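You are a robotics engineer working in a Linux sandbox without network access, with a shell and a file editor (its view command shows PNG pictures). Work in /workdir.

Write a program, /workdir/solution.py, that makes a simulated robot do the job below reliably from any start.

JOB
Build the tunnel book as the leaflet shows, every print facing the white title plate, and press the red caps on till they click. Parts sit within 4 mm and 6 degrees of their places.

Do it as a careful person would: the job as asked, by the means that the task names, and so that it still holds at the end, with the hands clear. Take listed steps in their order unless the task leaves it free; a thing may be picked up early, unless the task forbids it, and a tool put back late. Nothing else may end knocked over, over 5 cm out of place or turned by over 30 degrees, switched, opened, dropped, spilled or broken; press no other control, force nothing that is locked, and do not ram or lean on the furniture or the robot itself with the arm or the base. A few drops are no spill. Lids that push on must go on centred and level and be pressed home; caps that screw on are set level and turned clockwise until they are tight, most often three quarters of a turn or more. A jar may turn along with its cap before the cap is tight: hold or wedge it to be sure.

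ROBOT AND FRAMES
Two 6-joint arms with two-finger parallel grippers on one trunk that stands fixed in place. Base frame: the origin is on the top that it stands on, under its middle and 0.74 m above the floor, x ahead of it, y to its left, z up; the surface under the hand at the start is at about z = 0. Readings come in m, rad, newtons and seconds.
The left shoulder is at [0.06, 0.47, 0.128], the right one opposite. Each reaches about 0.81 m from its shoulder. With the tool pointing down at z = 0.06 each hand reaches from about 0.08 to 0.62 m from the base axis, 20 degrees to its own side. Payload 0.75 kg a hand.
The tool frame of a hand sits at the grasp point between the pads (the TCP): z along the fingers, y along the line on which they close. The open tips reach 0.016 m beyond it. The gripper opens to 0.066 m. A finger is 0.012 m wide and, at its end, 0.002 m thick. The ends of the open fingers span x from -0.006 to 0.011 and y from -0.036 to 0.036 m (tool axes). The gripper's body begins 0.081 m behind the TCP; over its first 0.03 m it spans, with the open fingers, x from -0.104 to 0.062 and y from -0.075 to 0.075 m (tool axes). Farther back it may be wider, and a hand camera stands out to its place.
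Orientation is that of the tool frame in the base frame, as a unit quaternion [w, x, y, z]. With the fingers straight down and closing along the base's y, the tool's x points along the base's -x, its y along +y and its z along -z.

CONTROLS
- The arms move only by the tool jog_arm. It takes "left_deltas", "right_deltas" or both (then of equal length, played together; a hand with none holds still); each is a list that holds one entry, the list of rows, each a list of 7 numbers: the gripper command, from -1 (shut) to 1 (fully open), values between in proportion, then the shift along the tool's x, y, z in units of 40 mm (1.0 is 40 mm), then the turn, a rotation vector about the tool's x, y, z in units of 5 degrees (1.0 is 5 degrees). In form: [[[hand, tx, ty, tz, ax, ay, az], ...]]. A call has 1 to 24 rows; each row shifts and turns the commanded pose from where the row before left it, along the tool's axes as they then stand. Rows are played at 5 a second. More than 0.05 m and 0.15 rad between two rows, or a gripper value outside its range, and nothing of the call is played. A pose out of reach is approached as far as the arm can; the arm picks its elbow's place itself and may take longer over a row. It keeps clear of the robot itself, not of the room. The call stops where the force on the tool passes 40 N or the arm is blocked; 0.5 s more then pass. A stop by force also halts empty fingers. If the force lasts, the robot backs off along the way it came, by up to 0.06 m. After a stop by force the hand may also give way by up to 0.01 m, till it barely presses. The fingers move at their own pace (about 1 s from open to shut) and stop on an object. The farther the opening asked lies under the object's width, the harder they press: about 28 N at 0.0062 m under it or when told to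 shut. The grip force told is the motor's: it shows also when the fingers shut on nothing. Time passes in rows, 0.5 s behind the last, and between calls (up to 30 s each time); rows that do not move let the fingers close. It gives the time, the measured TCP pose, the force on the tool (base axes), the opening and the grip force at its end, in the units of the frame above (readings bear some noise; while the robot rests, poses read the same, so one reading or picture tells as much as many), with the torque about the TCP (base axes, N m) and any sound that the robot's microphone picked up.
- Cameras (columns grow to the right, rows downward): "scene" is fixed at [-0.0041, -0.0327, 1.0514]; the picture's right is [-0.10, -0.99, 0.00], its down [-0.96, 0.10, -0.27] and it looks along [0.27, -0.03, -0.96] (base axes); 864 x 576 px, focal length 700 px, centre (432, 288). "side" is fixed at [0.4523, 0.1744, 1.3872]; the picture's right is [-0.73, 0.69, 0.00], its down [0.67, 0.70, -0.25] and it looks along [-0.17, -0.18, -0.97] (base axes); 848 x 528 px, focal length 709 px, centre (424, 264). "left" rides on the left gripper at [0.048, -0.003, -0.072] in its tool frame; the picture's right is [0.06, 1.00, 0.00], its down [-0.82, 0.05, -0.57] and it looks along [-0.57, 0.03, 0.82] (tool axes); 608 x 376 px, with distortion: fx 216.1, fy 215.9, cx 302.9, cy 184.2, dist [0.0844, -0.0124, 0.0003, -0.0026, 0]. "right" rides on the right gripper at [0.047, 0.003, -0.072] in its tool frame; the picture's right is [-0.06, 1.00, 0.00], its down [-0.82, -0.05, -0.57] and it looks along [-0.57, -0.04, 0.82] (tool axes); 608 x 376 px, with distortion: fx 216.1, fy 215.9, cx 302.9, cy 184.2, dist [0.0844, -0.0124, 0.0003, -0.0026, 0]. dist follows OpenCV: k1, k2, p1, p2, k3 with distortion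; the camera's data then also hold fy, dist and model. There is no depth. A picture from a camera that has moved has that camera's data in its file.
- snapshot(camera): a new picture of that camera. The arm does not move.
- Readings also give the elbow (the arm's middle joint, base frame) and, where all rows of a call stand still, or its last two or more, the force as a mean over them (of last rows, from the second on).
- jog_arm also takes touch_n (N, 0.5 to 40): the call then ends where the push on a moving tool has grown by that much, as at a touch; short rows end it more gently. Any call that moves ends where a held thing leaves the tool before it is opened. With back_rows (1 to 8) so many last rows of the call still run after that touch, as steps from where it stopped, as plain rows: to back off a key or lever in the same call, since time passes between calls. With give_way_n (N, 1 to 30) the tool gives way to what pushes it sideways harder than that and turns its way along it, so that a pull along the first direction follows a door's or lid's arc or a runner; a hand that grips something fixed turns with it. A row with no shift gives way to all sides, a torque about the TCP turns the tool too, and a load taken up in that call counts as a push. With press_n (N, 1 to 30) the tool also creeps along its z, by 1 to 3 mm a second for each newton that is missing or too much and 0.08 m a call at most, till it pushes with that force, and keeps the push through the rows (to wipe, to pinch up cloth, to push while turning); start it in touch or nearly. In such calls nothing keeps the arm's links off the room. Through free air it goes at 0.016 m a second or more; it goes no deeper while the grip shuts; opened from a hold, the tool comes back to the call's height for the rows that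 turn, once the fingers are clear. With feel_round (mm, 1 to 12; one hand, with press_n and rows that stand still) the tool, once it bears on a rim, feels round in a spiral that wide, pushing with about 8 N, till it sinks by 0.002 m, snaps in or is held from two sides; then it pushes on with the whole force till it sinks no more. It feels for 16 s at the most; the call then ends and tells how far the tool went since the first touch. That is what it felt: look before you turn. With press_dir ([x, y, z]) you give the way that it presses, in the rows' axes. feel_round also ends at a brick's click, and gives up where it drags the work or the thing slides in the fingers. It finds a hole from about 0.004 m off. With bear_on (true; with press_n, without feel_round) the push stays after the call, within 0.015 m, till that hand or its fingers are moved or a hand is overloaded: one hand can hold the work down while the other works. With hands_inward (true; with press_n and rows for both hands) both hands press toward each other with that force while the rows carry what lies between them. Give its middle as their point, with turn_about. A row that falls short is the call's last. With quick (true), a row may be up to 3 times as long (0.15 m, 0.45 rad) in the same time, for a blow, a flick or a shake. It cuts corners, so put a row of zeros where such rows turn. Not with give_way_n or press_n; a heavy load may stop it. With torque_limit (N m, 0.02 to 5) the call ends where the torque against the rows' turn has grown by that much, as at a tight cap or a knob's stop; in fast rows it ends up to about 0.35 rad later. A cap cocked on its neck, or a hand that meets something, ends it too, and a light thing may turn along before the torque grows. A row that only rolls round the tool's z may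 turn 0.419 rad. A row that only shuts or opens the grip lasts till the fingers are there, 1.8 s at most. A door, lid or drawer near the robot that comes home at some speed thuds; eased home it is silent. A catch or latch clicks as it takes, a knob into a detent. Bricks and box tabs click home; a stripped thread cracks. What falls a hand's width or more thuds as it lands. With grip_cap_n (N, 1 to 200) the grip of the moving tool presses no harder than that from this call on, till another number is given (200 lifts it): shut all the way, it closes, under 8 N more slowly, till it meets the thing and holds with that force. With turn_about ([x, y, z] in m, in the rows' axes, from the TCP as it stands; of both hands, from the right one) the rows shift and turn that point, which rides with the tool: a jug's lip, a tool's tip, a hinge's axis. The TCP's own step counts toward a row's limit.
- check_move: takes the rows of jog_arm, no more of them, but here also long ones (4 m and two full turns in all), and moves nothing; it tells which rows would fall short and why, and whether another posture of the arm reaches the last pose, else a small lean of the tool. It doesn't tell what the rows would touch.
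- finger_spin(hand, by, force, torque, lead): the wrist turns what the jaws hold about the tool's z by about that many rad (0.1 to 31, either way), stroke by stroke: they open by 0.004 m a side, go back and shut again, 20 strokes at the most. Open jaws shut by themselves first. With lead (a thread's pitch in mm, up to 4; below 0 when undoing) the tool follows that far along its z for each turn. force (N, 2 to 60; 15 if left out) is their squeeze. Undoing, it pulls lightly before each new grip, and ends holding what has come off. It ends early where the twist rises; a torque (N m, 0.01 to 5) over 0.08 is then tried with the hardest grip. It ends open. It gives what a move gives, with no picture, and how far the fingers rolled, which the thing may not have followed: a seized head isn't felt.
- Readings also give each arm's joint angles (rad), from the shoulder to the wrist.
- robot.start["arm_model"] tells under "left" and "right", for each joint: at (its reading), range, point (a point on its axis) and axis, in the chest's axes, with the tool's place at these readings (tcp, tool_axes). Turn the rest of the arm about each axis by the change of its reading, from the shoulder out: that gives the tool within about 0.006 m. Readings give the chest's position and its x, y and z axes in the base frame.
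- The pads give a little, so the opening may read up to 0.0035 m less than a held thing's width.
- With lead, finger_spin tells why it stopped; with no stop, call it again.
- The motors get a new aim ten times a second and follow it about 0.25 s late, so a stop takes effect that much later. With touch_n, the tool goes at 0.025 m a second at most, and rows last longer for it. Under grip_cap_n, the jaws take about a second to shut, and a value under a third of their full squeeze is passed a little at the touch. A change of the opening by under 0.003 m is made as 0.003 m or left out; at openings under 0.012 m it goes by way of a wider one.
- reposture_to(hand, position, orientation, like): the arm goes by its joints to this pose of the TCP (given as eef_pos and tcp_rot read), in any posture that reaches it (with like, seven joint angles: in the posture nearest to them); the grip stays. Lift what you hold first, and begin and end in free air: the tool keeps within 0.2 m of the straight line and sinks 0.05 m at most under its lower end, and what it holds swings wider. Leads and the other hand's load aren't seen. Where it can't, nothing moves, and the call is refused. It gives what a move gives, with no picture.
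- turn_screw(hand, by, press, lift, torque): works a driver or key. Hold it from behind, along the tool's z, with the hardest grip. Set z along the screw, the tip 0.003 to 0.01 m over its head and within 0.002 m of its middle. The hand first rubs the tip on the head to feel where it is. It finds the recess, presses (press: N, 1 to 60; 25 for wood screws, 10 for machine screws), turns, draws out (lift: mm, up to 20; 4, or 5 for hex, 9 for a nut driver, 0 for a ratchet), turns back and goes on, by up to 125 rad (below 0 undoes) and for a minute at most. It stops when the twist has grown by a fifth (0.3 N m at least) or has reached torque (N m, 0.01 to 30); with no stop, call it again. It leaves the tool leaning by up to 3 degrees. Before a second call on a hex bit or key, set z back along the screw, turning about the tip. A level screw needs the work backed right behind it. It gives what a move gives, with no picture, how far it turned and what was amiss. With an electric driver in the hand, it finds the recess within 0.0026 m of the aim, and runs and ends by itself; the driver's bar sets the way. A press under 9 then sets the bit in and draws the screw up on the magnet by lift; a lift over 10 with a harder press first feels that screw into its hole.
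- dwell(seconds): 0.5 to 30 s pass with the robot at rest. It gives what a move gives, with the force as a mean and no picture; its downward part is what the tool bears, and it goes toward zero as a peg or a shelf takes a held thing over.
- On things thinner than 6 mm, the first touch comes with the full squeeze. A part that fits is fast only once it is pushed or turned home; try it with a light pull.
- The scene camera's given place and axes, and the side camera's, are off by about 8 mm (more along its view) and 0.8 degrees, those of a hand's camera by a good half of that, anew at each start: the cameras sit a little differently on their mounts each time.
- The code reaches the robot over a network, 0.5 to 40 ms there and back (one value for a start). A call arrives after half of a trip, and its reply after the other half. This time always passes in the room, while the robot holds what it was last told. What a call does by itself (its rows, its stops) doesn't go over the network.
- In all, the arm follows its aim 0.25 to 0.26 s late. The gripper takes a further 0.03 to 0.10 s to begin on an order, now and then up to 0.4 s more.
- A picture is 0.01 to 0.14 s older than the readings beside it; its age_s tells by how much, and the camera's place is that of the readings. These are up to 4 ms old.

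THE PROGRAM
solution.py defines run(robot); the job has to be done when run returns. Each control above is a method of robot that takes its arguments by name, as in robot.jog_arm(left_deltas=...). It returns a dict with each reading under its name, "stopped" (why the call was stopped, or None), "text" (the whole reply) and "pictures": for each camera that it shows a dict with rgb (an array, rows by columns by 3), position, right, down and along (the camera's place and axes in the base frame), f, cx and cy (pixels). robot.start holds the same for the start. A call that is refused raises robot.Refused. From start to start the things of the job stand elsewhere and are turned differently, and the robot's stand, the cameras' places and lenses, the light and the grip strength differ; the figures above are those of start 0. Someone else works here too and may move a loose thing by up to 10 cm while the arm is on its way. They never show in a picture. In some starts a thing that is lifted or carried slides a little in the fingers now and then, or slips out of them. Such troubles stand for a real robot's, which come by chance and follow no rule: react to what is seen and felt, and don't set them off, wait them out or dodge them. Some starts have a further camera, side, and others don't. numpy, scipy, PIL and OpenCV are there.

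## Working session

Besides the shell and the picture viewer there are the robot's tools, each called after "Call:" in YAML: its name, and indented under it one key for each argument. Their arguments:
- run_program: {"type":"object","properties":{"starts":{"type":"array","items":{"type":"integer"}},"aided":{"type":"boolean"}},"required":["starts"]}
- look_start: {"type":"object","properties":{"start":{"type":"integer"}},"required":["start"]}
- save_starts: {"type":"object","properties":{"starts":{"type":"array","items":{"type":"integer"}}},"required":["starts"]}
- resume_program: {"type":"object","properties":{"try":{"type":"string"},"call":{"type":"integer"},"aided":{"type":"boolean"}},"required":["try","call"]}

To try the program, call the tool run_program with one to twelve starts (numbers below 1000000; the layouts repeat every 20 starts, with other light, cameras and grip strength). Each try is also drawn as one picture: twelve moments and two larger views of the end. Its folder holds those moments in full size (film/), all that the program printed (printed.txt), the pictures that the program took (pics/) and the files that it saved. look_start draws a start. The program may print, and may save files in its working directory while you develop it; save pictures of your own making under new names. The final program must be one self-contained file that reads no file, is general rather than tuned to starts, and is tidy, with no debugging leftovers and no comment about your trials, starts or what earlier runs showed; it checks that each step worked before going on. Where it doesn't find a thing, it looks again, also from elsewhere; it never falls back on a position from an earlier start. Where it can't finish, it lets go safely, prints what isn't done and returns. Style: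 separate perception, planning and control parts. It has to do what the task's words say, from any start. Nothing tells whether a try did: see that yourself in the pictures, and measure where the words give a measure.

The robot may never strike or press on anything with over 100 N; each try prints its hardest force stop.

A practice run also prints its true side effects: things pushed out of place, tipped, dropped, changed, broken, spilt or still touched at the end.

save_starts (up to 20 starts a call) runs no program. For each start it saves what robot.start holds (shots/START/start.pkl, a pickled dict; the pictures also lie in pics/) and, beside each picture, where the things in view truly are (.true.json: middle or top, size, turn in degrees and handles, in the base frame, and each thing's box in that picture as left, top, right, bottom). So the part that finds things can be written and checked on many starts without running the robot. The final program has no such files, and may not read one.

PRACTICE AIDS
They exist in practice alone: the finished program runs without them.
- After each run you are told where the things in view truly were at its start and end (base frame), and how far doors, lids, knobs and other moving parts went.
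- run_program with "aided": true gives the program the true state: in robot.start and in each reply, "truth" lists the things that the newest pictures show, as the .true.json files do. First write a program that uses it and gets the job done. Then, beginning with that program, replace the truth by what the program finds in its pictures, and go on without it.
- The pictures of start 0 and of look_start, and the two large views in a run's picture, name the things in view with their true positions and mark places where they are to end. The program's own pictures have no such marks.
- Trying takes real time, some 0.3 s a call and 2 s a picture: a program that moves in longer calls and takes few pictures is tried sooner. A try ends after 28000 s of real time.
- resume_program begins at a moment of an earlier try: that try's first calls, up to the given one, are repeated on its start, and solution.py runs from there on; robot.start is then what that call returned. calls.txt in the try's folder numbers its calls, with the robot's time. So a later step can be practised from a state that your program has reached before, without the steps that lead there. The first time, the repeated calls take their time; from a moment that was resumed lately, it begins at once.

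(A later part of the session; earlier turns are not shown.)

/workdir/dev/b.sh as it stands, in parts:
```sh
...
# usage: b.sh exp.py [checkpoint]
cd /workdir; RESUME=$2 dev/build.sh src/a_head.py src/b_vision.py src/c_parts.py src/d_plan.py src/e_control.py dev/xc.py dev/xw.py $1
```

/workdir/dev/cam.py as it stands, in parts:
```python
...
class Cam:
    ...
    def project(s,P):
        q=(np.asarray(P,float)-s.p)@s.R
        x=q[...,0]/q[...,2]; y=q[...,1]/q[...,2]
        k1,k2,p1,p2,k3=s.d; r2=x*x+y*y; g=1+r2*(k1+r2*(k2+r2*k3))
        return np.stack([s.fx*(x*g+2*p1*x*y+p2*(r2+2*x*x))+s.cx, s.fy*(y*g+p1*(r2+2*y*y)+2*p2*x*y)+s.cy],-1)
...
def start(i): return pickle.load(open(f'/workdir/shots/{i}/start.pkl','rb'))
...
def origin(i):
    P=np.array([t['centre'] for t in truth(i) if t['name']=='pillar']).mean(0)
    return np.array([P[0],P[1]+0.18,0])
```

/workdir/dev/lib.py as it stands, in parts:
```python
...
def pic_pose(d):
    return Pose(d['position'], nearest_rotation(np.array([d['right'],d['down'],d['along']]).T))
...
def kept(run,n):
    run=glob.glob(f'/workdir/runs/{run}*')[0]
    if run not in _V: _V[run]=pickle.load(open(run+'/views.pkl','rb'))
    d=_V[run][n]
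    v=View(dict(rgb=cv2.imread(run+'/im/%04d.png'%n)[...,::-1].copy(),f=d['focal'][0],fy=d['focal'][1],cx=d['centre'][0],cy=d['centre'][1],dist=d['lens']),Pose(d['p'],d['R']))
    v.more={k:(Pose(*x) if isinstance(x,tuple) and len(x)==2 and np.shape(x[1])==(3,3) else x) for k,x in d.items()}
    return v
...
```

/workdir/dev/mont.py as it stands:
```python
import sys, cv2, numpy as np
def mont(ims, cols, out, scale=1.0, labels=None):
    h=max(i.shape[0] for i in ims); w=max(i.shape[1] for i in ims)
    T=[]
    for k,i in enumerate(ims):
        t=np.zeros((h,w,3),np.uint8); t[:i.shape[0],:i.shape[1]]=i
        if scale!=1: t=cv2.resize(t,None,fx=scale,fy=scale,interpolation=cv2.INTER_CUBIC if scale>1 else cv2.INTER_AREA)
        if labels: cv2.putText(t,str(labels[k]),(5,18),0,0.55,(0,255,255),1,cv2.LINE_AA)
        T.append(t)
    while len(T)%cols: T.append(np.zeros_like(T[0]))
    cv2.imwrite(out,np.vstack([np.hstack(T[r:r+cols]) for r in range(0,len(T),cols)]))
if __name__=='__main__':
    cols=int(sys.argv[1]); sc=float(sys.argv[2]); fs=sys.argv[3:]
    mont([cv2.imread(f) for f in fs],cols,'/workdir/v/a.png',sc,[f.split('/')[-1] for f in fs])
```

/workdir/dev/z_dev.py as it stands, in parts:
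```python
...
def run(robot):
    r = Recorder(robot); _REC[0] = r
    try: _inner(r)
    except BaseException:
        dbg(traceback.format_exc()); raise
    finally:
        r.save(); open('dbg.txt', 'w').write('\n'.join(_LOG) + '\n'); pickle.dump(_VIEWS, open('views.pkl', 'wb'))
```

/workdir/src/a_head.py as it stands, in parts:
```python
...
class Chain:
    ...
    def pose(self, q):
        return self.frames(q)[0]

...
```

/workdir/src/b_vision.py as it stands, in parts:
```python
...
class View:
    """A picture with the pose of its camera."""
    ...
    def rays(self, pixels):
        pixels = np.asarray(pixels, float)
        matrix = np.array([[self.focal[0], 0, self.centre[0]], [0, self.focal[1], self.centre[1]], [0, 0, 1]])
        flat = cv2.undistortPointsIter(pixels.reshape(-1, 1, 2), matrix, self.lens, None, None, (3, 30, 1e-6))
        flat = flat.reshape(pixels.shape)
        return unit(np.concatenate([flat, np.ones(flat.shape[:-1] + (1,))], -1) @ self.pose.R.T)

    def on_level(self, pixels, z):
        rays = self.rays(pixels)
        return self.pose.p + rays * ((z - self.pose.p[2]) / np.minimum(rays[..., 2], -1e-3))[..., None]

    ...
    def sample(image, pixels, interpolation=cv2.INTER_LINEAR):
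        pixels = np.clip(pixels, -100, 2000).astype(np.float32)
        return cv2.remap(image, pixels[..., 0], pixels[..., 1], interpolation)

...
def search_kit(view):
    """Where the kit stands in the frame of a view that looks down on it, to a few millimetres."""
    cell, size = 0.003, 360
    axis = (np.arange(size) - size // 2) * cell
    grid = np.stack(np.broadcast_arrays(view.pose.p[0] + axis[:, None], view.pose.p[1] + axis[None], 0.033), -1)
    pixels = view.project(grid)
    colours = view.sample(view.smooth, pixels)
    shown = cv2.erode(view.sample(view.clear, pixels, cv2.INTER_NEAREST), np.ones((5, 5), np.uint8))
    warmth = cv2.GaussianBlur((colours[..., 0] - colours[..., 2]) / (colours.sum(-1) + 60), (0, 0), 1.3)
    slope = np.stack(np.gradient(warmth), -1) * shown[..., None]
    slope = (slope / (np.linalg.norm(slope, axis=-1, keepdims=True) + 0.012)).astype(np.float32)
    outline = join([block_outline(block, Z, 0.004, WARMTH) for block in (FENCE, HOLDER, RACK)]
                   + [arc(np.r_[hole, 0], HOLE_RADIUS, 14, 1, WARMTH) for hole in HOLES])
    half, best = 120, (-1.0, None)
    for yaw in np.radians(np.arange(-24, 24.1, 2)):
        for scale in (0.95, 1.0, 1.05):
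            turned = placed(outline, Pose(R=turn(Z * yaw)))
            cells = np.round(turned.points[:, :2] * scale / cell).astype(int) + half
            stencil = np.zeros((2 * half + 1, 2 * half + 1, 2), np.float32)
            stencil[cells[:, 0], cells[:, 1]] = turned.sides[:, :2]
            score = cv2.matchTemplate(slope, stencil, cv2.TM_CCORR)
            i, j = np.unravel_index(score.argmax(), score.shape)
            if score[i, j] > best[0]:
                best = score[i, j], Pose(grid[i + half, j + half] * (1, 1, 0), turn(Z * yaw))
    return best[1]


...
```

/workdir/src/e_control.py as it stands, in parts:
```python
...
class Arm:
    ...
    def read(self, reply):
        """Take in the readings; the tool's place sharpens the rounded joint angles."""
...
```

Call:
run_program:
  starts: [0,2,3,7,9,12,14,15,17,18]
  aided: true

```text
start 0: the program crashed; ended at 73 s after 49 calls; force stops 0; side effects: none; picture: runs/015_start0/film.png
truly, at the start (base frame, m): black scene card middle [0.325, 0.2, 0.071], turned -90.0 degrees; green scene card middle [0.445, 0.2, 0.071], turned -90.0 degrees; teal scene card middle [0.245, 0.2, 0.071], turned -90.0 degrees; blue scene card middle [0.365, 0.2, 0.071], turned -90.0 degrees; purple scene card middle [0.285, 0.2, 0.071], turned -90.0 degrees; orange scene card middle [0.405, 0.2, 0.071], turned -90.0 degrees; pillar middle [0.255, -0.18, 0.08], turned 90.0 degrees; pillar middle [0.315, -0.18, 0.08], turned 90.0 degrees; pillar middle [0.375, -0.18, 0.08], turned 90.0 degrees; pillar middle [0.435, -0.18, 0.08], turned 90.0 degrees; top rail middle [0.335, -0.302, 0.023], turned -90.0 degrees; top rail middle [0.383, -0.419, 0.019], turned -74.0 degrees; red end cap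 middle [0.185, -0.273, 0.009], turned 177.0 degrees; red end cap middle [0.159, -0.186, 0.009], turned 9.0 degrees; red end cap middle [0.506, -0.245, 0.027], turned 35.0 degrees; red end cap middle [0.472, -0.088, 0.027], turned 53.0 degrees
truly, at the end (base frame, m): black scene card middle [0.325, 0.2, 0.071], turned -90.0 degrees; green scene card middle [0.445, 0.2, 0.071], turned -90.0 degrees; teal scene card middle [0.245, 0.2, 0.071], turned -90.0 degrees; blue scene card middle [0.365, 0.2, 0.071], turned -90.0 degrees; purple scene card middle [0.285, 0.2, 0.071], turned -90.0 degrees; orange scene card middle [0.405, 0.2, 0.071], turned -90.0 degrees; pillar middle [0.255, -0.18, 0.08], turned 90.0 degrees; pillar middle [0.315, -0.18, 0.08], turned 90.0 degrees; pillar middle [0.375, -0.18, 0.08], turned 90.0 degrees; pillar middle [0.435, -0.18, 0.08], turned 90.0 degrees; top rail middle [0.335, -0.302, 0.023], turned -90.0 degrees; top rail middle [0.383, -0.419, 0.019], turned -74.0 degrees; red end cap middle [0.185, -0.273, 0.009], turned 177.0 degrees; red end cap middle [0.159, -0.186, 0.009], turned 9.0 degrees; red end cap middle [0.506, -0.245, 0.027], turned 35.0 degrees; red end cap middle [0.472, -0.088, 0.027], turned 53.0 degrees
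Traceback (most recent call last):
  File "solution.py", line 960, in run
    try: _inner(r)
         ~~~~~~^^^
  File "solution.py", line 904, in run
    W.go(L, Pose((0.14, 0.23, 0.2), leaning(0, 0))); shot(L)
    ~~~~^^^^^^^^^^^^^^^^^^^^^^^^^^^^^^^^^^^^^^^^^^^
  File "solution.py", line 874, in go
    assert path, 'no path'
           ^^^^
AssertionError: no path

start 2: the program crashed; ended at 64 s after 44 calls; force stops 0; side effects: none; picture: runs/015_start2/film.png
truly, at the start (base frame, m): black scene card middle [0.325, 0.15, 0.071], turned -90.0 degrees; green scene card middle [0.445, 0.15, 0.071], turned -90.0 degrees; teal scene card middle [0.245, 0.15, 0.071], turned -90.0 degrees; blue scene card middle [0.365, 0.15, 0.071], turned -90.0 degrees; purple scene card middle [0.285, 0.15, 0.071], turned -90.0 degrees; orange scene card middle [0.405, 0.15, 0.071], turned -90.0 degrees; pillar middle [0.255, -0.23, 0.08], turned 90.0 degrees; pillar middle [0.315, -0.23, 0.08], turned 90.0 degrees; pillar middle [0.375, -0.23, 0.08], turned 90.0 degrees; pillar middle [0.435, -0.23, 0.08], turned 90.0 degrees; top rail middle [0.335, -0.352, 0.023], turned -90.0 degrees; top rail middle [0.431, -0.44, 0.023], turned 92.0 degrees; red end cap middle [0.16, -0.287, 0.009], turned -162.0 degrees; red end cap middle [0.206, -0.324, 0.027], turned 175.0 degrees; red end cap middle [0.478, -0.213, 0.027], turned -116.0 degrees; red end cap middle [0.512, -0.277, 0.027], turned -179.0 degrees
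truly, at the end (base frame, m): black scene card middle [0.325, 0.15, 0.071], turned -90.0 degrees; green scene card middle [0.445, 0.15, 0.071], turned -90.0 degrees; teal scene card middle [0.245, 0.15, 0.071], turned -90.0 degrees; blue scene card middle [0.365, 0.15, 0.071], turned -90.0 degrees; purple scene card middle [0.285, 0.15, 0.071], turned -90.0 degrees; orange scene card middle [0.405, 0.15, 0.071], turned -90.0 degrees; pillar middle [0.255, -0.23, 0.08], turned 90.0 degrees; pillar middle [0.315, -0.23, 0.08], turned 90.0 degrees; pillar middle [0.375, -0.23, 0.08], turned 90.0 degrees; pillar middle [0.435, -0.23, 0.08], turned 90.0 degrees; top rail middle [0.335, -0.352, 0.023], turned -90.0 degrees; top rail middle [0.431, -0.44, 0.023], turned 92.0 degrees; red end cap middle [0.16, -0.287, 0.009], turned -162.0 degrees; red end cap middle [0.206, -0.324, 0.027], turned 175.0 degrees; red end cap middle [0.478, -0.213, 0.027], turned -116.0 degrees; red end cap middle [0.512, -0.277, 0.027], turned -179.0 degrees
Traceback (most recent call last):
  File "solution.py", line 960, in run
    try: _inner(r)
         ~~~~~~^^^
  File "solution.py", line 904, in run
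    W.go(L, Pose((0.14, 0.23, 0.2), leaning(0, 0))); shot(L)
    ~~~~^^^^^^^^^^^^^^^^^^^^^^^^^^^^^^^^^^^^^^^^^^^
  File "solution.py", line 874, in go
    assert path, 'no path'
           ^^^^
AssertionError: no path

start 3: the program crashed; ended at 74 s after 49 calls; force stops 0; side effects: none; picture: runs/015_start3/film.png
truly, at the start (base frame, m): black scene card middle [0.325, 0.25, 0.071], turned -90.0 degrees; green scene card middle [0.445, 0.25, 0.071], turned -90.0 degrees; teal scene card middle [0.245, 0.25, 0.071], turned -90.0 degrees; blue scene card middle [0.365, 0.25, 0.071], turned -90.0 degrees; purple scene card middle [0.285, 0.25, 0.071], turned -90.0 degrees; orange scene card middle [0.405, 0.25, 0.071], turned -90.0 degrees; pillar middle [0.255, -0.13, 0.08], turned 90.0 degrees; pillar middle [0.315, -0.13, 0.08], turned 90.0 degrees; pillar middle [0.375, -0.13, 0.08], turned 90.0 degrees; pillar middle [0.435, -0.13, 0.08], turned 90.0 degrees; top rail middle [0.335, -0.252, 0.023], turned -90.0 degrees; top rail middle [0.357, -0.356, 0.023], turned -65.0 degrees; red end cap middle [0.163, -0.188, 0.009], turned -107.0 degrees; red end cap middle [0.232, -0.211, 0.027], turned -58.0 degrees; red end cap middle [0.501, -0.167, 0.027], turned 139.0 degrees; red end cap middle [0.474, 0.098, 0.027], turned -140.0 degrees
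truly, at the end (base frame, m): black scene card middle [0.325, 0.25, 0.071], turned -90.0 degrees; green scene card middle [0.445, 0.25, 0.071], turned -90.0 degrees; teal scene card middle [0.245, 0.25, 0.071], turned -90.0 degrees; blue scene card middle [0.365, 0.25, 0.071], turned -90.0 degrees; purple scene card middle [0.285, 0.25, 0.071], turned -90.0 degrees; orange scene card middle [0.405, 0.25, 0.071], turned -90.0 degrees; pillar middle [0.255, -0.13, 0.08], turned 90.0 degrees; pillar middle [0.315, -0.13, 0.08], turned 90.0 degrees; pillar middle [0.375, -0.13, 0.08], turned 90.0 degrees; pillar middle [0.435, -0.13, 0.08], turned 90.0 degrees; top rail middle [0.335, -0.252, 0.023], turned -90.0 degrees; top rail middle [0.357, -0.356, 0.023], turned -65.0 degrees; red end cap middle [0.163, -0.188, 0.009], turned -107.0 degrees; red end cap middle [0.232, -0.211, 0.027], turned -58.0 degrees; red end cap middle [0.501, -0.167, 0.027], turned 139.0 degrees; red end cap middle [0.474, 0.098, 0.027], turned -140.0 degrees
Traceback (most recent call last):
  File "solution.py", line 960, in run
    try: _inner(r)
         ~~~~~~^^^
  File "solution.py", line 904, in run
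    W.go(L, Pose((0.14, 0.23, 0.2), leaning(0, 0))); shot(L)
    ~~~~^^^^^^^^^^^^^^^^^^^^^^^^^^^^^^^^^^^^^^^^^^^
  File "solution.py", line 874, in go
    assert path, 'no path'
           ^^^^
AssertionError: no path

start 7: the program crashed; ended at 75 s after 49 calls; force stops 0; side effects: none; picture: runs/015_start7/film.png
truly, at the start (base frame, m): black scene card middle [0.325, 0.25, 0.071], turned -90.0 degrees; green scene card middle [0.445, 0.25, 0.071], turned -90.0 degrees; teal scene card middle [0.245, 0.25, 0.071], turned -90.0 degrees; blue scene card middle [0.365, 0.25, 0.071], turned -90.0 degrees; purple scene card middle [0.285, 0.25, 0.071], turned -90.0 degrees; orange scene card middle [0.405, 0.25, 0.071], turned -90.0 degrees; pillar middle [0.255, -0.13, 0.08], turned 90.0 degrees; pillar middle [0.315, -0.13, 0.08], turned 90.0 degrees; pillar middle [0.375, -0.13, 0.08], turned 90.0 degrees; pillar middle [0.435, -0.13, 0.08], turned 90.0 degrees; top rail middle [0.335, -0.252, 0.023], turned -90.0 degrees; top rail middle [0.335, -0.318, 0.023], turned -90.0 degrees; red end cap middle [0.159, -0.22, 0.009], turned 33.0 degrees; red end cap middle [0.156, -0.198, 0.009], turned 20.0 degrees; red end cap middle [0.481, -0.144, 0.027], turned -52.0 degrees; red end cap middle [0.488, -0.069, 0.027], turned -24.0 degrees
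truly, at the end (base frame, m): black scene card middle [0.325, 0.25, 0.071], turned -90.0 degrees; green scene card middle [0.445, 0.25, 0.071], turned -90.0 degrees; teal scene card middle [0.245, 0.25, 0.071], turned -90.0 degrees; blue scene card middle [0.365, 0.25, 0.071], turned -90.0 degrees; purple scene card middle [0.285, 0.25, 0.071], turned -90.0 degrees; orange scene card middle [0.405, 0.25, 0.071], turned -90.0 degrees; pillar middle [0.255, -0.13, 0.08], turned 90.0 degrees; pillar middle [0.315, -0.13, 0.08], turned 90.0 degrees; pillar middle [0.375, -0.13, 0.08], turned 90.0 degrees; pillar middle [0.435, -0.13, 0.08], turned 90.0 degrees; top rail middle [0.335, -0.252, 0.023], turned -90.0 degrees; top rail middle [0.335, -0.318, 0.023], turned -90.0 degrees; red end cap middle [0.159, -0.22, 0.009], turned 33.0 degrees; red end cap middle [0.156, -0.198, 0.009], turned 20.0 degrees; red end cap middle [0.481, -0.144, 0.027], turned -52.0 degrees; red end cap middle [0.488, -0.069, 0.027], turned -24.0 degrees
Traceback (most recent call last):
  File "solution.py", line 960, in run
    try: _inner(r)
         ~~~~~~^^^
  File "solution.py", line 904, in run
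    W.go(L, Pose((0.14, 0.23, 0.2), leaning(0, 0))); shot(L)
    ~~~~^^^^^^^^^^^^^^^^^^^^^^^^^^^^^^^^^^^^^^^^^^^
  File "solution.py", line 874, in go
    assert path, 'no path'
           ^^^^
AssertionError: no path

start 9: the program crashed; ended at 74 s after 49 calls; force stops 0; side effects: none; picture: runs/015_start9/film.png
truly, at the start (base frame, m): black scene card middle [0.325, 0.25, 0.071], turned -90.0 degrees; green scene card middle [0.445, 0.25, 0.071], turned -90.0 degrees; teal scene card middle [0.245, 0.25, 0.071], turned -90.0 degrees; blue scene card middle [0.365, 0.25, 0.071], turned -90.0 degrees; purple scene card middle [0.285, 0.25, 0.071], turned -90.0 degrees; orange scene card middle [0.405, 0.25, 0.071], turned -90.0 degrees; pillar middle [0.255, -0.13, 0.08], turned 90.0 degrees; pillar middle [0.315, -0.13, 0.08], turned 90.0 degrees; pillar middle [0.375, -0.13, 0.08], turned 90.0 degrees; pillar middle [0.435, -0.13, 0.08], turned 90.0 degrees; top rail middle [0.466, -0.247, 0.023], turned 84.0 degrees; top rail middle [0.427, -0.341, 0.023], turned -104.0 degrees; red end cap middle [0.161, -0.171, 0.009], turned 84.0 degrees; red end cap middle [0.255, -0.236, 0.027], turned -34.0 degrees; red end cap middle [0.497, -0.171, 0.027], turned -69.0 degrees; red end cap middle [0.502, -0.086, 0.027], turned -26.0 degrees
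truly, at the end (base frame, m): black scene card middle [0.325, 0.25, 0.071], turned -90.0 degrees; green scene card middle [0.445, 0.25, 0.071], turned -90.0 degrees; teal scene card middle [0.245, 0.25, 0.071], turned -90.0 degrees; blue scene card middle [0.365, 0.25, 0.071], turned -90.0 degrees; purple scene card middle [0.285, 0.25, 0.071], turned -90.0 degrees; orange scene card middle [0.405, 0.25, 0.071], turned -90.0 degrees; pillar middle [0.255, -0.13, 0.08], turned 90.0 degrees; pillar middle [0.315, -0.13, 0.08], turned 90.0 degrees; pillar middle [0.375, -0.13, 0.08], turned 90.0 degrees; pillar middle [0.435, -0.13, 0.08], turned 90.0 degrees; top rail middle [0.466, -0.247, 0.023], turned 84.0 degrees; top rail middle [0.427, -0.341, 0.023], turned -104.0 degrees; red end cap middle [0.161, -0.171, 0.009], turned 84.0 degrees; red end cap middle [0.255, -0.236, 0.027], turned -34.0 degrees; red end cap middle [0.497, -0.171, 0.027], turned -69.0 degrees; red end cap middle [0.502, -0.086, 0.027], turned -26.0 degrees
Traceback (most recent call last):
  File "solution.py", line 960, in run
    try: _inner(r)
         ~~~~~~^^^
  File "solution.py", line 904, in run
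    W.go(L, Pose((0.14, 0.23, 0.2), leaning(0, 0))); shot(L)
    ~~~~^^^^^^^^^^^^^^^^^^^^^^^^^^^^^^^^^^^^^^^^^^^
  File "solution.py", line 874, in go
    assert path, 'no path'
           ^^^^
AssertionError: no path

start 12: the program crashed; ended at 74 s after 49 calls; force stops 0; side effects: none; picture: runs/015_start12/film.png
truly, at the start (base frame, m): black scene card middle [0.325, 0.25, 0.071], turned -90.0 degrees; green scene card middle [0.445, 0.25, 0.071], turned -90.0 degrees; teal scene card middle [0.245, 0.25, 0.071], turned -90.0 degrees; blue scene card middle [0.365, 0.25, 0.071], turned -90.0 degrees; purple scene card middle [0.285, 0.25, 0.071], turned -90.0 degrees; orange scene card middle [0.405, 0.25, 0.071], turned -90.0 degrees; pillar middle [0.255, -0.13, 0.08], turned 90.0 degrees; pillar middle [0.315, -0.13, 0.08], turned 90.0 degrees; pillar middle [0.375, -0.13, 0.08], turned 90.0 degrees; pillar middle [0.435, -0.13, 0.08], turned 90.0 degrees; top rail middle [0.335, -0.252, 0.023], turned -90.0 degrees; top rail middle [0.403, -0.364, 0.021], turned 102.0 degrees; red end cap middle [0.357, -0.212, 0.027], turned -100.0 degrees; red end cap middle [0.156, -0.204, 0.009], turned 63.0 degrees; red end cap middle [0.47, -0.123, 0.027], turned 15.0 degrees; red end cap middle [0.505, -0.192, 0.027], turned -175.0 degrees
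truly, at the end (base frame, m): black scene card middle [0.325, 0.25, 0.071], turned -90.0 degrees; green scene card middle [0.445, 0.25, 0.071], turned -90.0 degrees; teal scene card middle [0.245, 0.25, 0.071], turned -90.0 degrees; blue scene card middle [0.365, 0.25, 0.071], turned -90.0 degrees; purple scene card middle [0.285, 0.25, 0.071], turned -90.0 degrees; orange scene card middle [0.405, 0.25, 0.071], turned -90.0 degrees; pillar middle [0.255, -0.13, 0.08], turned 90.0 degrees; pillar middle [0.315, -0.13, 0.08], turned 90.0 degrees; pillar middle [0.375, -0.13, 0.08], turned 90.0 degrees; pillar middle [0.435, -0.13, 0.08], turned 90.0 degrees; top rail middle [0.335, -0.252, 0.023], turned -90.0 degrees; top rail middle [0.403, -0.364, 0.021], turned 102.0 degrees; red end cap middle [0.357, -0.212, 0.027], turned -100.0 degrees; red end cap middle [0.156, -0.204, 0.009], turned 63.0 degrees; red end cap middle [0.47, -0.123, 0.027], turned 15.0 degrees; red end cap middle [0.505, -0.192, 0.027], turned -175.0 degrees
Traceback (most recent call last):
  File "solution.py", line 960, in run
    try: _inner(r)
         ~~~~~~^^^
  File "solution.py", line 904, in run
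    W.go(L, Pose((0.14, 0.23, 0.2), leaning(0, 0))); shot(L)
    ~~~~^^^^^^^^^^^^^^^^^^^^^^^^^^^^^^^^^^^^^^^^^^^
  File "solution.py", line 874, in go
    assert path, 'no path'
           ^^^^
AssertionError: no path

start 14: the program crashed; ended at 103 s after 54 calls; force stops 0; side effects: none; picture: runs/015_start14/film.png
truly, at the start (base frame, m): black scene card middle [0.275, 0.25, 0.071], turned -90.0 degrees; green scene card middle [0.395, 0.25, 0.071], turned -90.0 degrees; teal scene card middle [0.195, 0.25, 0.071], turned -90.0 degrees; blue scene card middle [0.315, 0.25, 0.071], turned -90.0 degrees; purple scene card middle [0.235, 0.25, 0.071], turned -90.0 degrees; orange scene card middle [0.355, 0.25, 0.071], turned -90.0 degrees; pillar middle [0.205, -0.13, 0.08], turned 90.0 degrees; pillar middle [0.265, -0.13, 0.08], turned 90.0 degrees; pillar middle [0.325, -0.13, 0.08], turned 90.0 degrees; pillar middle [0.385, -0.13, 0.08], turned 90.0 degrees; top rail middle [0.387, -0.226, 0.023], turned -93.0 degrees; top rail middle [0.288, -0.37, 0.02], turned -43.0 degrees; red end cap middle [0.223, -0.222, 0.027], turned -98.0 degrees; red end cap middle [0.103, -0.151, 0.009], turned 180.0 degrees; red end cap middle [0.468, -0.108, 0.027], turned 111.0 degrees; red end cap middle [0.415, -0.087, 0.027], turned 159.0 degrees
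truly, at the end (base frame, m): black scene card middle [0.275, 0.25, 0.071], turned -90.0 degrees; green scene card middle [0.395, 0.25, 0.071], turned -90.0 degrees; teal scene card middle [0.195, 0.25, 0.071], turned -90.0 degrees; blue scene card middle [0.315, 0.25, 0.071], turned -90.0 degrees; purple scene card middle [0.235, 0.25, 0.071], turned -90.0 degrees; orange scene card middle [0.355, 0.25, 0.071], turned -90.0 degrees; pillar middle [0.205, -0.13, 0.08], turned 90.0 degrees; pillar middle [0.265, -0.13, 0.08], turned 90.0 degrees; pillar middle [0.325, -0.13, 0.08], turned 90.0 degrees; pillar middle [0.385, -0.13, 0.08], turned 90.0 degrees; top rail middle [0.387, -0.226, 0.023], turned -93.0 degrees; top rail middle [0.288, -0.37, 0.02], turned -43.0 degrees; red end cap middle [0.223, -0.222, 0.027], turned -98.0 degrees; red end cap middle [0.103, -0.151, 0.009], turned 180.0 degrees; red end cap middle [0.468, -0.108, 0.027], turned 111.0 degrees; red end cap middle [0.415, -0.087, 0.027], turned 159.0 degrees
Traceback (most recent call last):
  File "solution.py", line 960, in run
    try: _inner(r)
         ~~~~~~^^^
  File "solution.py", line 904, in run
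    W.go(L, Pose((0.14, 0.23, 0.2), leaning(0, 0))); shot(L)
    ~~~~^^^^^^^^^^^^^^^^^^^^^^^^^^^^^^^^^^^^^^^^^^^
  File "solution.py", line 874, in go
    assert path, 'no path'
           ^^^^
AssertionError: no path

start 15: the program crashed; ended at 64 s after 44 calls; force stops 0; side effects: none; picture: runs/015_start15/film.png
truly, at the start (base frame, m): black scene card middle [0.325, 0.15, 0.071], turned -90.0 degrees; green scene card middle [0.445, 0.15, 0.071], turned -90.0 degrees; teal scene card middle [0.245, 0.15, 0.071], turned -90.0 degrees; blue scene card middle [0.365, 0.15, 0.071], turned -90.0 degrees; purple scene card middle [0.285, 0.15, 0.071], turned -90.0 degrees; orange scene card middle [0.405, 0.15, 0.071], turned -90.0 degrees; pillar middle [0.255, -0.23, 0.08], turned 90.0 degrees; pillar middle [0.315, -0.23, 0.08], turned 90.0 degrees; pillar middle [0.375, -0.23, 0.08], turned 90.0 degrees; pillar middle [0.435, -0.23, 0.08], turned 90.0 degrees; top rail middle [0.335, -0.352, 0.023], turned -90.0 degrees; top rail middle [0.335, -0.418, 0.023], turned -90.0 degrees; red end cap middle [0.245, -0.304, 0.027], turned 100.0 degrees; red end cap middle [0.174, -0.26, 0.009], turned -34.0 degrees; red end cap middle [0.509, -0.219, 0.027], turned 149.0 degrees; red end cap middle [0.477, -0.297, 0.027], turned 169.0 degrees
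truly, at the end (base frame, m): black scene card middle [0.325, 0.15, 0.071], turned -90.0 degrees; green scene card middle [0.445, 0.15, 0.071], turned -90.0 degrees; teal scene card middle [0.245, 0.15, 0.071], turned -90.0 degrees; blue scene card middle [0.365, 0.15, 0.071], turned -90.0 degrees; purple scene card middle [0.285, 0.15, 0.071], turned -90.0 degrees; orange scene card middle [0.405, 0.15, 0.071], turned -90.0 degrees; pillar middle [0.255, -0.23, 0.08], turned 90.0 degrees; pillar middle [0.315, -0.23, 0.08], turned 90.0 degrees; pillar middle [0.375, -0.23, 0.08], turned 90.0 degrees; pillar middle [0.435, -0.23, 0.08], turned 90.0 degrees; top rail middle [0.335, -0.352, 0.023], turned -90.0 degrees; top rail middle [0.335, -0.418, 0.023], turned -90.0 degrees; red end cap middle [0.245, -0.304, 0.027], turned 100.0 degrees; red end cap middle [0.174, -0.26, 0.009], turned -34.0 degrees; red end cap middle [0.509, -0.219, 0.027], turned 149.0 degrees; red end cap middle [0.477, -0.297, 0.027], turned 169.0 degrees
Traceback (most recent call last):
  File "solution.py", line 960, in run
    try: _inner(r)
         ~~~~~~^^^
  File "solution.py", line 904, in run
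    W.go(L, Pose((0.14, 0.23, 0.2), leaning(0, 0))); shot(L)
    ~~~~^^^^^^^^^^^^^^^^^^^^^^^^^^^^^^^^^^^^^^^^^^^
  File "solution.py", line 874, in go
    assert path, 'no path'
           ^^^^
AssertionError: no path

start 17: the program crashed; ended at 76 s after 49 calls; force stops 0; side effects: none; picture: runs/015_start17/film.png
truly, at the start (base frame, m): black scene card middle [0.325, 0.25, 0.071], turned -90.0 degrees; green scene card middle [0.445, 0.25, 0.071], turned -90.0 degrees; teal scene card middle [0.245, 0.25, 0.071], turned -90.0 degrees; blue scene card middle [0.365, 0.25, 0.071], turned -90.0 degrees; purple scene card middle [0.285, 0.25, 0.071], turned -90.0 degrees; orange scene card middle [0.405, 0.25, 0.071], turned -90.0 degrees; pillar middle [0.255, -0.13, 0.08], turned 90.0 degrees; pillar middle [0.315, -0.13, 0.08], turned 90.0 degrees; pillar middle [0.375, -0.13, 0.08], turned 90.0 degrees; pillar middle [0.435, -0.13, 0.08], turned 90.0 degrees; top rail middle [0.468, -0.301, 0.023], turned 173.0 degrees; top rail middle [0.33, -0.368, 0.021], turned -40.0 degrees; red end cap middle [0.151, -0.224, 0.009], turned 76.0 degrees; red end cap middle [0.187, -0.182, 0.009], turned 26.0 degrees; red end cap middle [0.509, -0.187, 0.027], turned -28.0 degrees; red end cap middle [0.504, -0.151, 0.027], turned -80.0 degrees
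truly, at the end (base frame, m): black scene card middle [0.325, 0.25, 0.071], turned -90.0 degrees; green scene card middle [0.445, 0.25, 0.071], turned -90.0 degrees; teal scene card middle [0.245, 0.25, 0.071], turned -90.0 degrees; blue scene card middle [0.365, 0.25, 0.071], turned -90.0 degrees; purple scene card middle [0.285, 0.25, 0.071], turned -90.0 degrees; orange scene card middle [0.405, 0.25, 0.071], turned -90.0 degrees; pillar middle [0.255, -0.13, 0.08], turned 90.0 degrees; pillar middle [0.315, -0.13, 0.08], turned 90.0 degrees; pillar middle [0.375, -0.13, 0.08], turned 90.0 degrees; pillar middle [0.435, -0.13, 0.08], turned 90.0 degrees; top rail middle [0.468, -0.301, 0.023], turned 173.0 degrees; top rail middle [0.33, -0.368, 0.021], turned -40.0 degrees; red end cap middle [0.151, -0.224, 0.009], turned 76.0 degrees; red end cap middle [0.187, -0.182, 0.009], turned 26.0 degrees; red end cap middle [0.509, -0.187, 0.027], turned -28.0 degrees; red end cap middle [0.504, -0.151, 0.027], turned -80.0 degrees
Traceback (most recent call last):
  File "solution.py", line 960, in run
    try: _inner(r)
         ~~~~~~^^^
  File "solution.py", line 904, in run
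    W.go(L, Pose((0.14, 0.23, 0.2), leaning(0, 0))); shot(L)
    ~~~~^^^^^^^^^^^^^^^^^^^^^^^^^^^^^^^^^^^^^^^^^^^
  File "solution.py", line 874, in go
    assert path, 'no path'
           ^^^^
AssertionError: no path

start 18: the program crashed; ended at 74 s after 49 calls; force stops 0; side effects: none; picture: runs/015_start18/film.png
truly, at the start (base frame, m): black scene card middle [0.325, 0.25, 0.071], turned -90.0 degrees; green scene card middle [0.445, 0.25, 0.071], turned -90.0 degrees; teal scene card middle [0.245, 0.25, 0.071], turned -90.0 degrees; blue scene card middle [0.365, 0.25, 0.071], turned -90.0 degrees; purple scene card middle [0.285, 0.25, 0.071], turned -90.0 degrees; orange scene card middle [0.405, 0.25, 0.071], turned -90.0 degrees; pillar middle [0.255, -0.13, 0.08], turned 90.0 degrees; pillar middle [0.315, -0.13, 0.08], turned 90.0 degrees; pillar middle [0.375, -0.13, 0.08], turned 90.0 degrees; pillar middle [0.435, -0.13, 0.08], turned 90.0 degrees; top rail middle [0.335, -0.252, 0.023], turned -90.0 degrees; top rail middle [0.4, -0.347, 0.023], turned -54.0 degrees; red end cap middle [0.19, -0.155, 0.009], turned -148.0 degrees; red end cap middle [0.15, -0.206, 0.009], turned -92.0 degrees; red end cap middle [0.485, -0.164, 0.027], turned 75.0 degrees; red end cap middle [0.496, -0.094, 0.027], turned -87.0 degrees
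truly, at the end (base frame, m): black scene card middle [0.325, 0.25, 0.071], turned -90.0 degrees; green scene card middle [0.445, 0.25, 0.071], turned -90.0 degrees; teal scene card middle [0.245, 0.25, 0.071], turned -90.0 degrees; blue scene card middle [0.365, 0.25, 0.071], turned -90.0 degrees; purple scene card middle [0.285, 0.25, 0.071], turned -90.0 degrees; orange scene card middle [0.405, 0.25, 0.071], turned -90.0 degrees; pillar middle [0.255, -0.13, 0.08], turned 90.0 degrees; pillar middle [0.315, -0.13, 0.08], turned 90.0 degrees; pillar middle [0.375, -0.13, 0.08], turned 90.0 degrees; pillar middle [0.435, -0.13, 0.08], turned 90.0 degrees; top rail middle [0.335, -0.252, 0.023], turned -90.0 degrees; top rail middle [0.4, -0.347, 0.023], turned -54.0 degrees; red end cap middle [0.19, -0.155, 0.009], turned -148.0 degrees; red end cap middle [0.15, -0.206, 0.009], turned -92.0 degrees; red end cap middle [0.485, -0.164, 0.027], turned 75.0 degrees; red end cap middle [0.496, -0.094, 0.027], turned -87.0 degrees
Traceback (most recent call last):
  File "solution.py", line 960, in run
    try: _inner(r)
         ~~~~~~^^^
  File "solution.py", line 904, in run
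    W.go(L, Pose((0.14, 0.23, 0.2), leaning(0, 0))); shot(L)
    ~~~~^^^^^^^^^^^^^^^^^^^^^^^^^^^^^^^^^^^^^^^^^^^
  File "solution.py", line 874, in go
    assert path, 'no path'
           ^^^^
AssertionError: no path
```

```bash
cd /workdir; sed -i 's/dbg(traceback.format_exc()); raise/dbg(traceback.format_exc()); print("EXC")/' dev/z_dev.py; cut -c1-130 runs/015_start2/dbg.txt | head -24;  cut -c1-130 runs/015_start14/dbg.txt | head -26; grep -h scene runs/015*/dbg.txt
```

```text
[5 9s] scene 0 0
[7 14s] left locate 53.06 266 283 [ 7.6 -7.5 -1.  21.9 23.2  1.6]
[9 16s] left locate 3.42 258 267 [-4.4 -1.4  0.7 -7.3  4.6  0.5]
[11 18s] left locate 2.67 187 197 [ 0.9  1.   0.9 -2.8 -0.8 -3. ]
[13 20s] left locate 1.38 197 207 [-0.1 -1.2 -0.2  2.9  0.8  1. ]
[15 22s] left locate 1.21 158 164 [-0.2 -2.  -0.2  1.9  2.2  5.3]
[17 24s] left locate 1.34 201 206 [-0.7 -0.9 -0.   4.2  1.   5.1]
[17 24s] no ik
[19 27s] left locate 0.83 121 149 [ 0.4  0.5  0.2 -1.7 -1.  -1.2]
[19 27s] no ik
[20 29s] goto left None [ 17.9 -19.4 113.5  20.7  79.3 102.2] [  1.9  -1.1   6.9   5.6 -10.3  -5.6]
[22 34s] right locate 52.67 261 282 [-17.9  18.6 -10.1 -57.3 -51.   24.6]
[24 36s] right locate 1.90 249 260 [ 1.   1.  -0.5 -1.4  2.3  5.5]
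[26 37s] right locate 2.21 187 206 [-1.5  1.4  0.8  6.7 -1.6  5.4]
[28 39s] right locate 1.50 198 211 [ 0.7 -1.  -1.3 -3.8  0.7 -2.5]
[30 41s] right locate 1.35 154 172 [ 0.4  1.3  0.6 -0.4 -2.   0.3]
[32 44s] right locate 1.25 173 179 [-1.2  0.7  0.1 -5.2 -0.9 -2.5]
[34 47s] right locate 1.16 193 212 [-0.9 -0.1  0.6 -5.2  1.9  0.1]
[37 53s] right locate 1.18 111 146 [ 1.7 -0.7  1.1  2.7 -0.6  2.4]
[39 55s] right locate 0.91 249 283 [ 0.2  0.6  0.  -1.3 -1.1  2.5]
[40 57s] goto right None [  2.  -20.8 114.9  25.7  85.6  89.4] [-2.   9.6  1.4 -3.4 -7.4 -0.6]
[40 57s] CHECKPOINT cal 40
[40 57s] go left [  0. 280. 200.] 6 50.00 50.00
[42 59s] go left [-120.  230.  190.] 11 50.00 50.00
[5 9s] scene 0 0
[7 14s] left locate 52.75 254 260 [-15.6 -12.6 -10.6  31.  -43.8 -36.1]
[9 16s] left locate 2.38 256 263 [ 0.5 -2.4  0.4 -1.1 -0.4  0.4]
[11 18s] left locate 2.18 198 206 [ 0.5  0.1  0.6 -3.1 -0.7 -1.4]
[13 20s] left locate 1.54 201 211 [-0.  -0.9 -0.9  4.7 -2.2 -0. ]
[15 22s] left locate 1.22 156 163 [-0.3  0.4 -0.5  2.6 -0.8  1.8]
[17 25s] left locate 1.22 201 204 [-0.2 -0.5 -0.5  3.4 -2.4  0. ]
[19 27s] left locate 1.09 194 207 [-0.3 -0.5  0.3  4.   3.4  1.5]
[22 34s] left locate 1.12 132 156 [ 0.8  0.8  0.9 -4.9 -2.4 -2.7]
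[24 37s] left locate 0.87 251 286 [ 0.6  0.6 -0.6  1.6 -0.1 -0.7]
[25 41s] goto left None [ -6.8 -31.1 122.6  22.7  90.6  84.8] [ 6.7 -2.6  0.8 -2.7 -5.   6.4]
[27 45s] right locate 52.82 234 255 [ 9.1 -5.2 -6.2 15.9 19.8  8. ]
[29 47s] right locate 2.75 254 260 [ 2.   1.7  0.4 -0.1  2.8 -2.2]
[31 48s] right locate 2.52 190 208 [-1.7 -0.5 -0.2  1.4  1.5 -0.6]
[33 50s] right locate 1.47 193 211 [-0.2  1.4  0.  -0.6  0.5 -0.5]
[35 52s] right locate 1.30 162 175 [ 0.3 -0.   0.2 -2.3  0.7 -2.8]
[37 55s] right locate 1.22 177 179 [-0.3  0.  -0.2 -1.8 -3.4  0.2]
[39 58s] right locate 1.06 187 199 [ 0.2 -0.4  0.3  0.4  0.9  0.5]
[42 64s] right locate 1.00 114 144 [ 0.1 -0.4  0.3  2.4  1.1 -1.9]
[47 82s] right locate 0.88 251 286 [-0.4 -0.1 -0.1 -0.8 -1.6  0.1]
[50 97s] goto right None [ 32.9 -24.8 118.   16.3  75.7 120.1] [ 1.  -5.8  2.5  6.4 -1.3 -6.2]
[50 97s] CHECKPOINT cal 50
[50 97s] go left [  0. 280. 200.] 8 50.00 50.00
[52 99s] go left [-120.  230.  190.] 15 50.00 50.00
[54 103s] go left [140. 230. 200.] None 50.00 -5.00
[54 103s] Traceback (most recent call last):
[5 8s] scene 67 315
[5 9s] scene 0 0
[5 9s] scene 0 0
[5 9s] scene 0 0
[5 9s] scene 0 0
[5 9s] scene 0 0
[5 9s] scene 0 0
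[5 9s] scene 22 35
[5 9s] scene 0 0
[5 9s] scene 0 0
```

```bash
cd /workdir; python3 - <<'E'
s=open('src/b_vision.py').read()
s=s.replace("""    grid = np.stack(np.broadcast_arrays(view.pose.p[0] + axis[:, None], view.pose.p[1] + axis[None], 0.033), -1)
""","""    middle = view.on_level(view.centre, 0.033)
    grid = np.stack(np.broadcast_arrays(middle[0] + axis[:, None], middle[1] + axis[None], 0.033), -1)
""")
open('src/b_vision.py','w').write(s)
E
python3 dev/mont.py 2 1 runs/015_start{12,17,2,14}/im/0005.png
```

```text
(no output)
```

View /workdir/v/a.png

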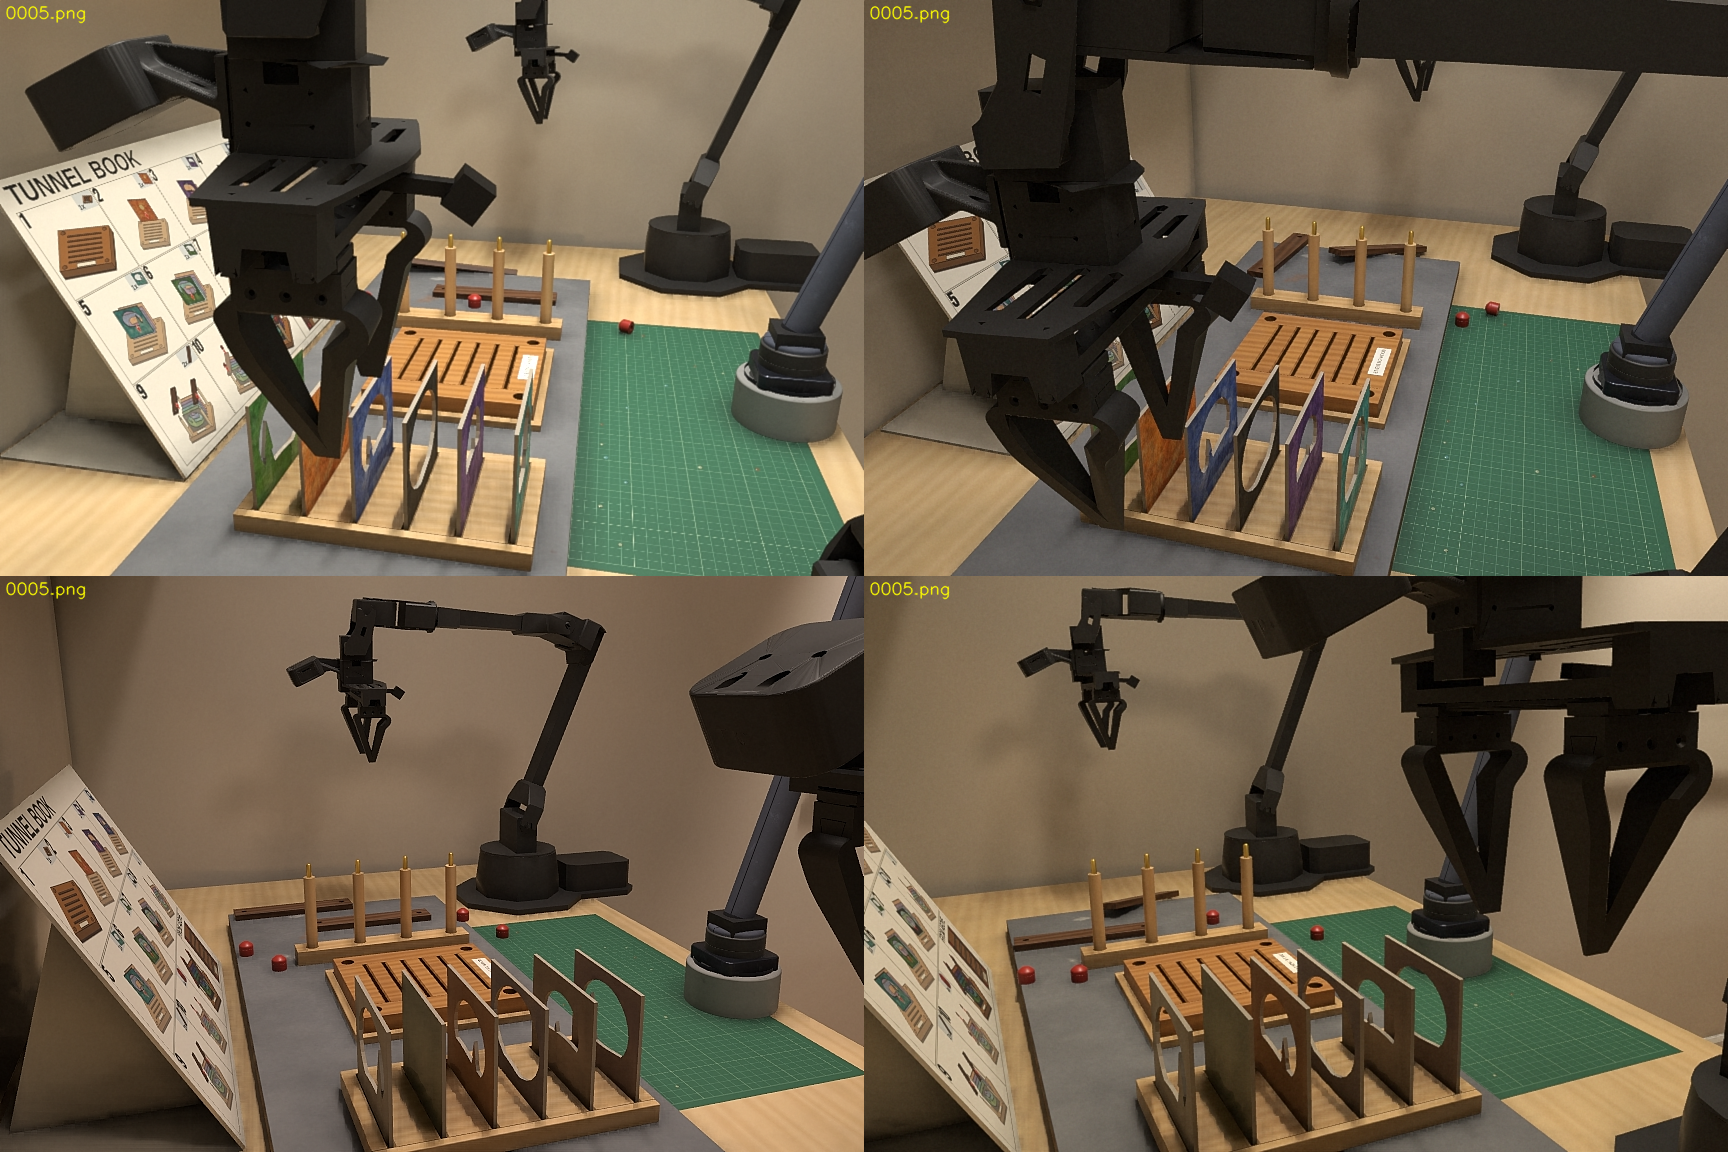

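```bash
cd /workdir; cat > /tmp/t.py <<'E'
exec(open('/workdir/dev/lib.py').read())
from cam import origin, start
for i in range(20):
    s=start(i); print(i, np.round(s['pictures']['scene']['position'],2), end='; ')
print()
# triangulate leaflet
def V(i):
    p=start(i)['pictures']['scene']; v=View(p,pic_pose(p)); v.pose.p-=origin(i)+(-0.01,-0.03,0); return v
a,b=V(12),V(2)
print(a.on_level(np.array([186.,480]),0), b.on_level(np.array([243.,572]),0))
def ony(v,px,y): r=v.rays(np.array(px,float)); return v.pose.p+r*(y-v.pose.p[1])/r[1]
y=a.on_level(np.array([186.,480]),0)[1]
print(ony(a,(0,197),y), ony(a,(90,335),y), ony(b,(0,280),y), ony(b,(120,425),y), ony(b,(70,189),-y))
v=kept('014',50); print(v.on_level(np.array([[402.,20],[408,130]]),0.0))
v=kept('014',46); print(v.on_level(np.array([[513.,108],[519,5]]),0.0))
ims=[]
for i in range(20):
    s=start(i); best=None
    for n,p in s['pictures'].items():
        v=View(p,pic_pose(p)); v.pose.p-=origin(i)+(-0.01,-0.03,0)
        u,w=np.meshgrid(np.linspace(0.19,-0.19,380),np.linspace(0.27,0,270))
        P=np.stack([0.205+w*np.sin(0.7),u,w*np.cos(0.7)],-1)
        im=v.sample(v.rgb,v.project(P))
        sc=(im.min(-1)>110).mean()
        if best is None or sc>best[0]: best=sc,im
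    ims.append(best[1][...,::-1])
mont(ims,5,'/workdir/v/a.png',1,list(range(20)))
E
python3 /tmp/t.py
```

```text
0 [-0.   -0.03  1.05]; 1 [0.62 0.71 0.54]; 2 [0.56 0.7  0.37]; 3 [0.13 0.77 0.52]; 4 [-0.4   0.51  0.55]; 5 [0.62 1.1  0.48]; 6 [0.18 0.79 0.47]; 7 [0.13 0.77 0.51]; 8 [0.11 0.72 0.49]; 9 [0.53 0.79 0.44]; 10 [0.38 0.74 0.34]; 11 [0.07 0.19 1.05]; 12 [0.2  0.79 0.4 ]; 13 [0.23 0.8  0.46]; 14 [0.5  0.74 0.34]; 15 [0.44 0.62 0.53]; 16 [-0.26  0.65  0.41]; 17 [0.15 0.76 0.46]; 18 [-0.3   0.61  0.48]; 19 [0.13 0.77 0.48]; 
[0.24 0.18 0.  ] [0.21 0.2  0.  ]
[0.39 0.18 0.26] [0.32 0.18 0.14] [0.36 0.18 0.24] [0.3  0.18 0.13] [ 0.36 -0.18  0.27]
[[ 0.21  0.09  0.  ]
 [ 0.22 -0.02  0.  ]]
[[ 0.22 -0.21  0.  ]
 [ 0.22 -0.11 -0.  ]]
```

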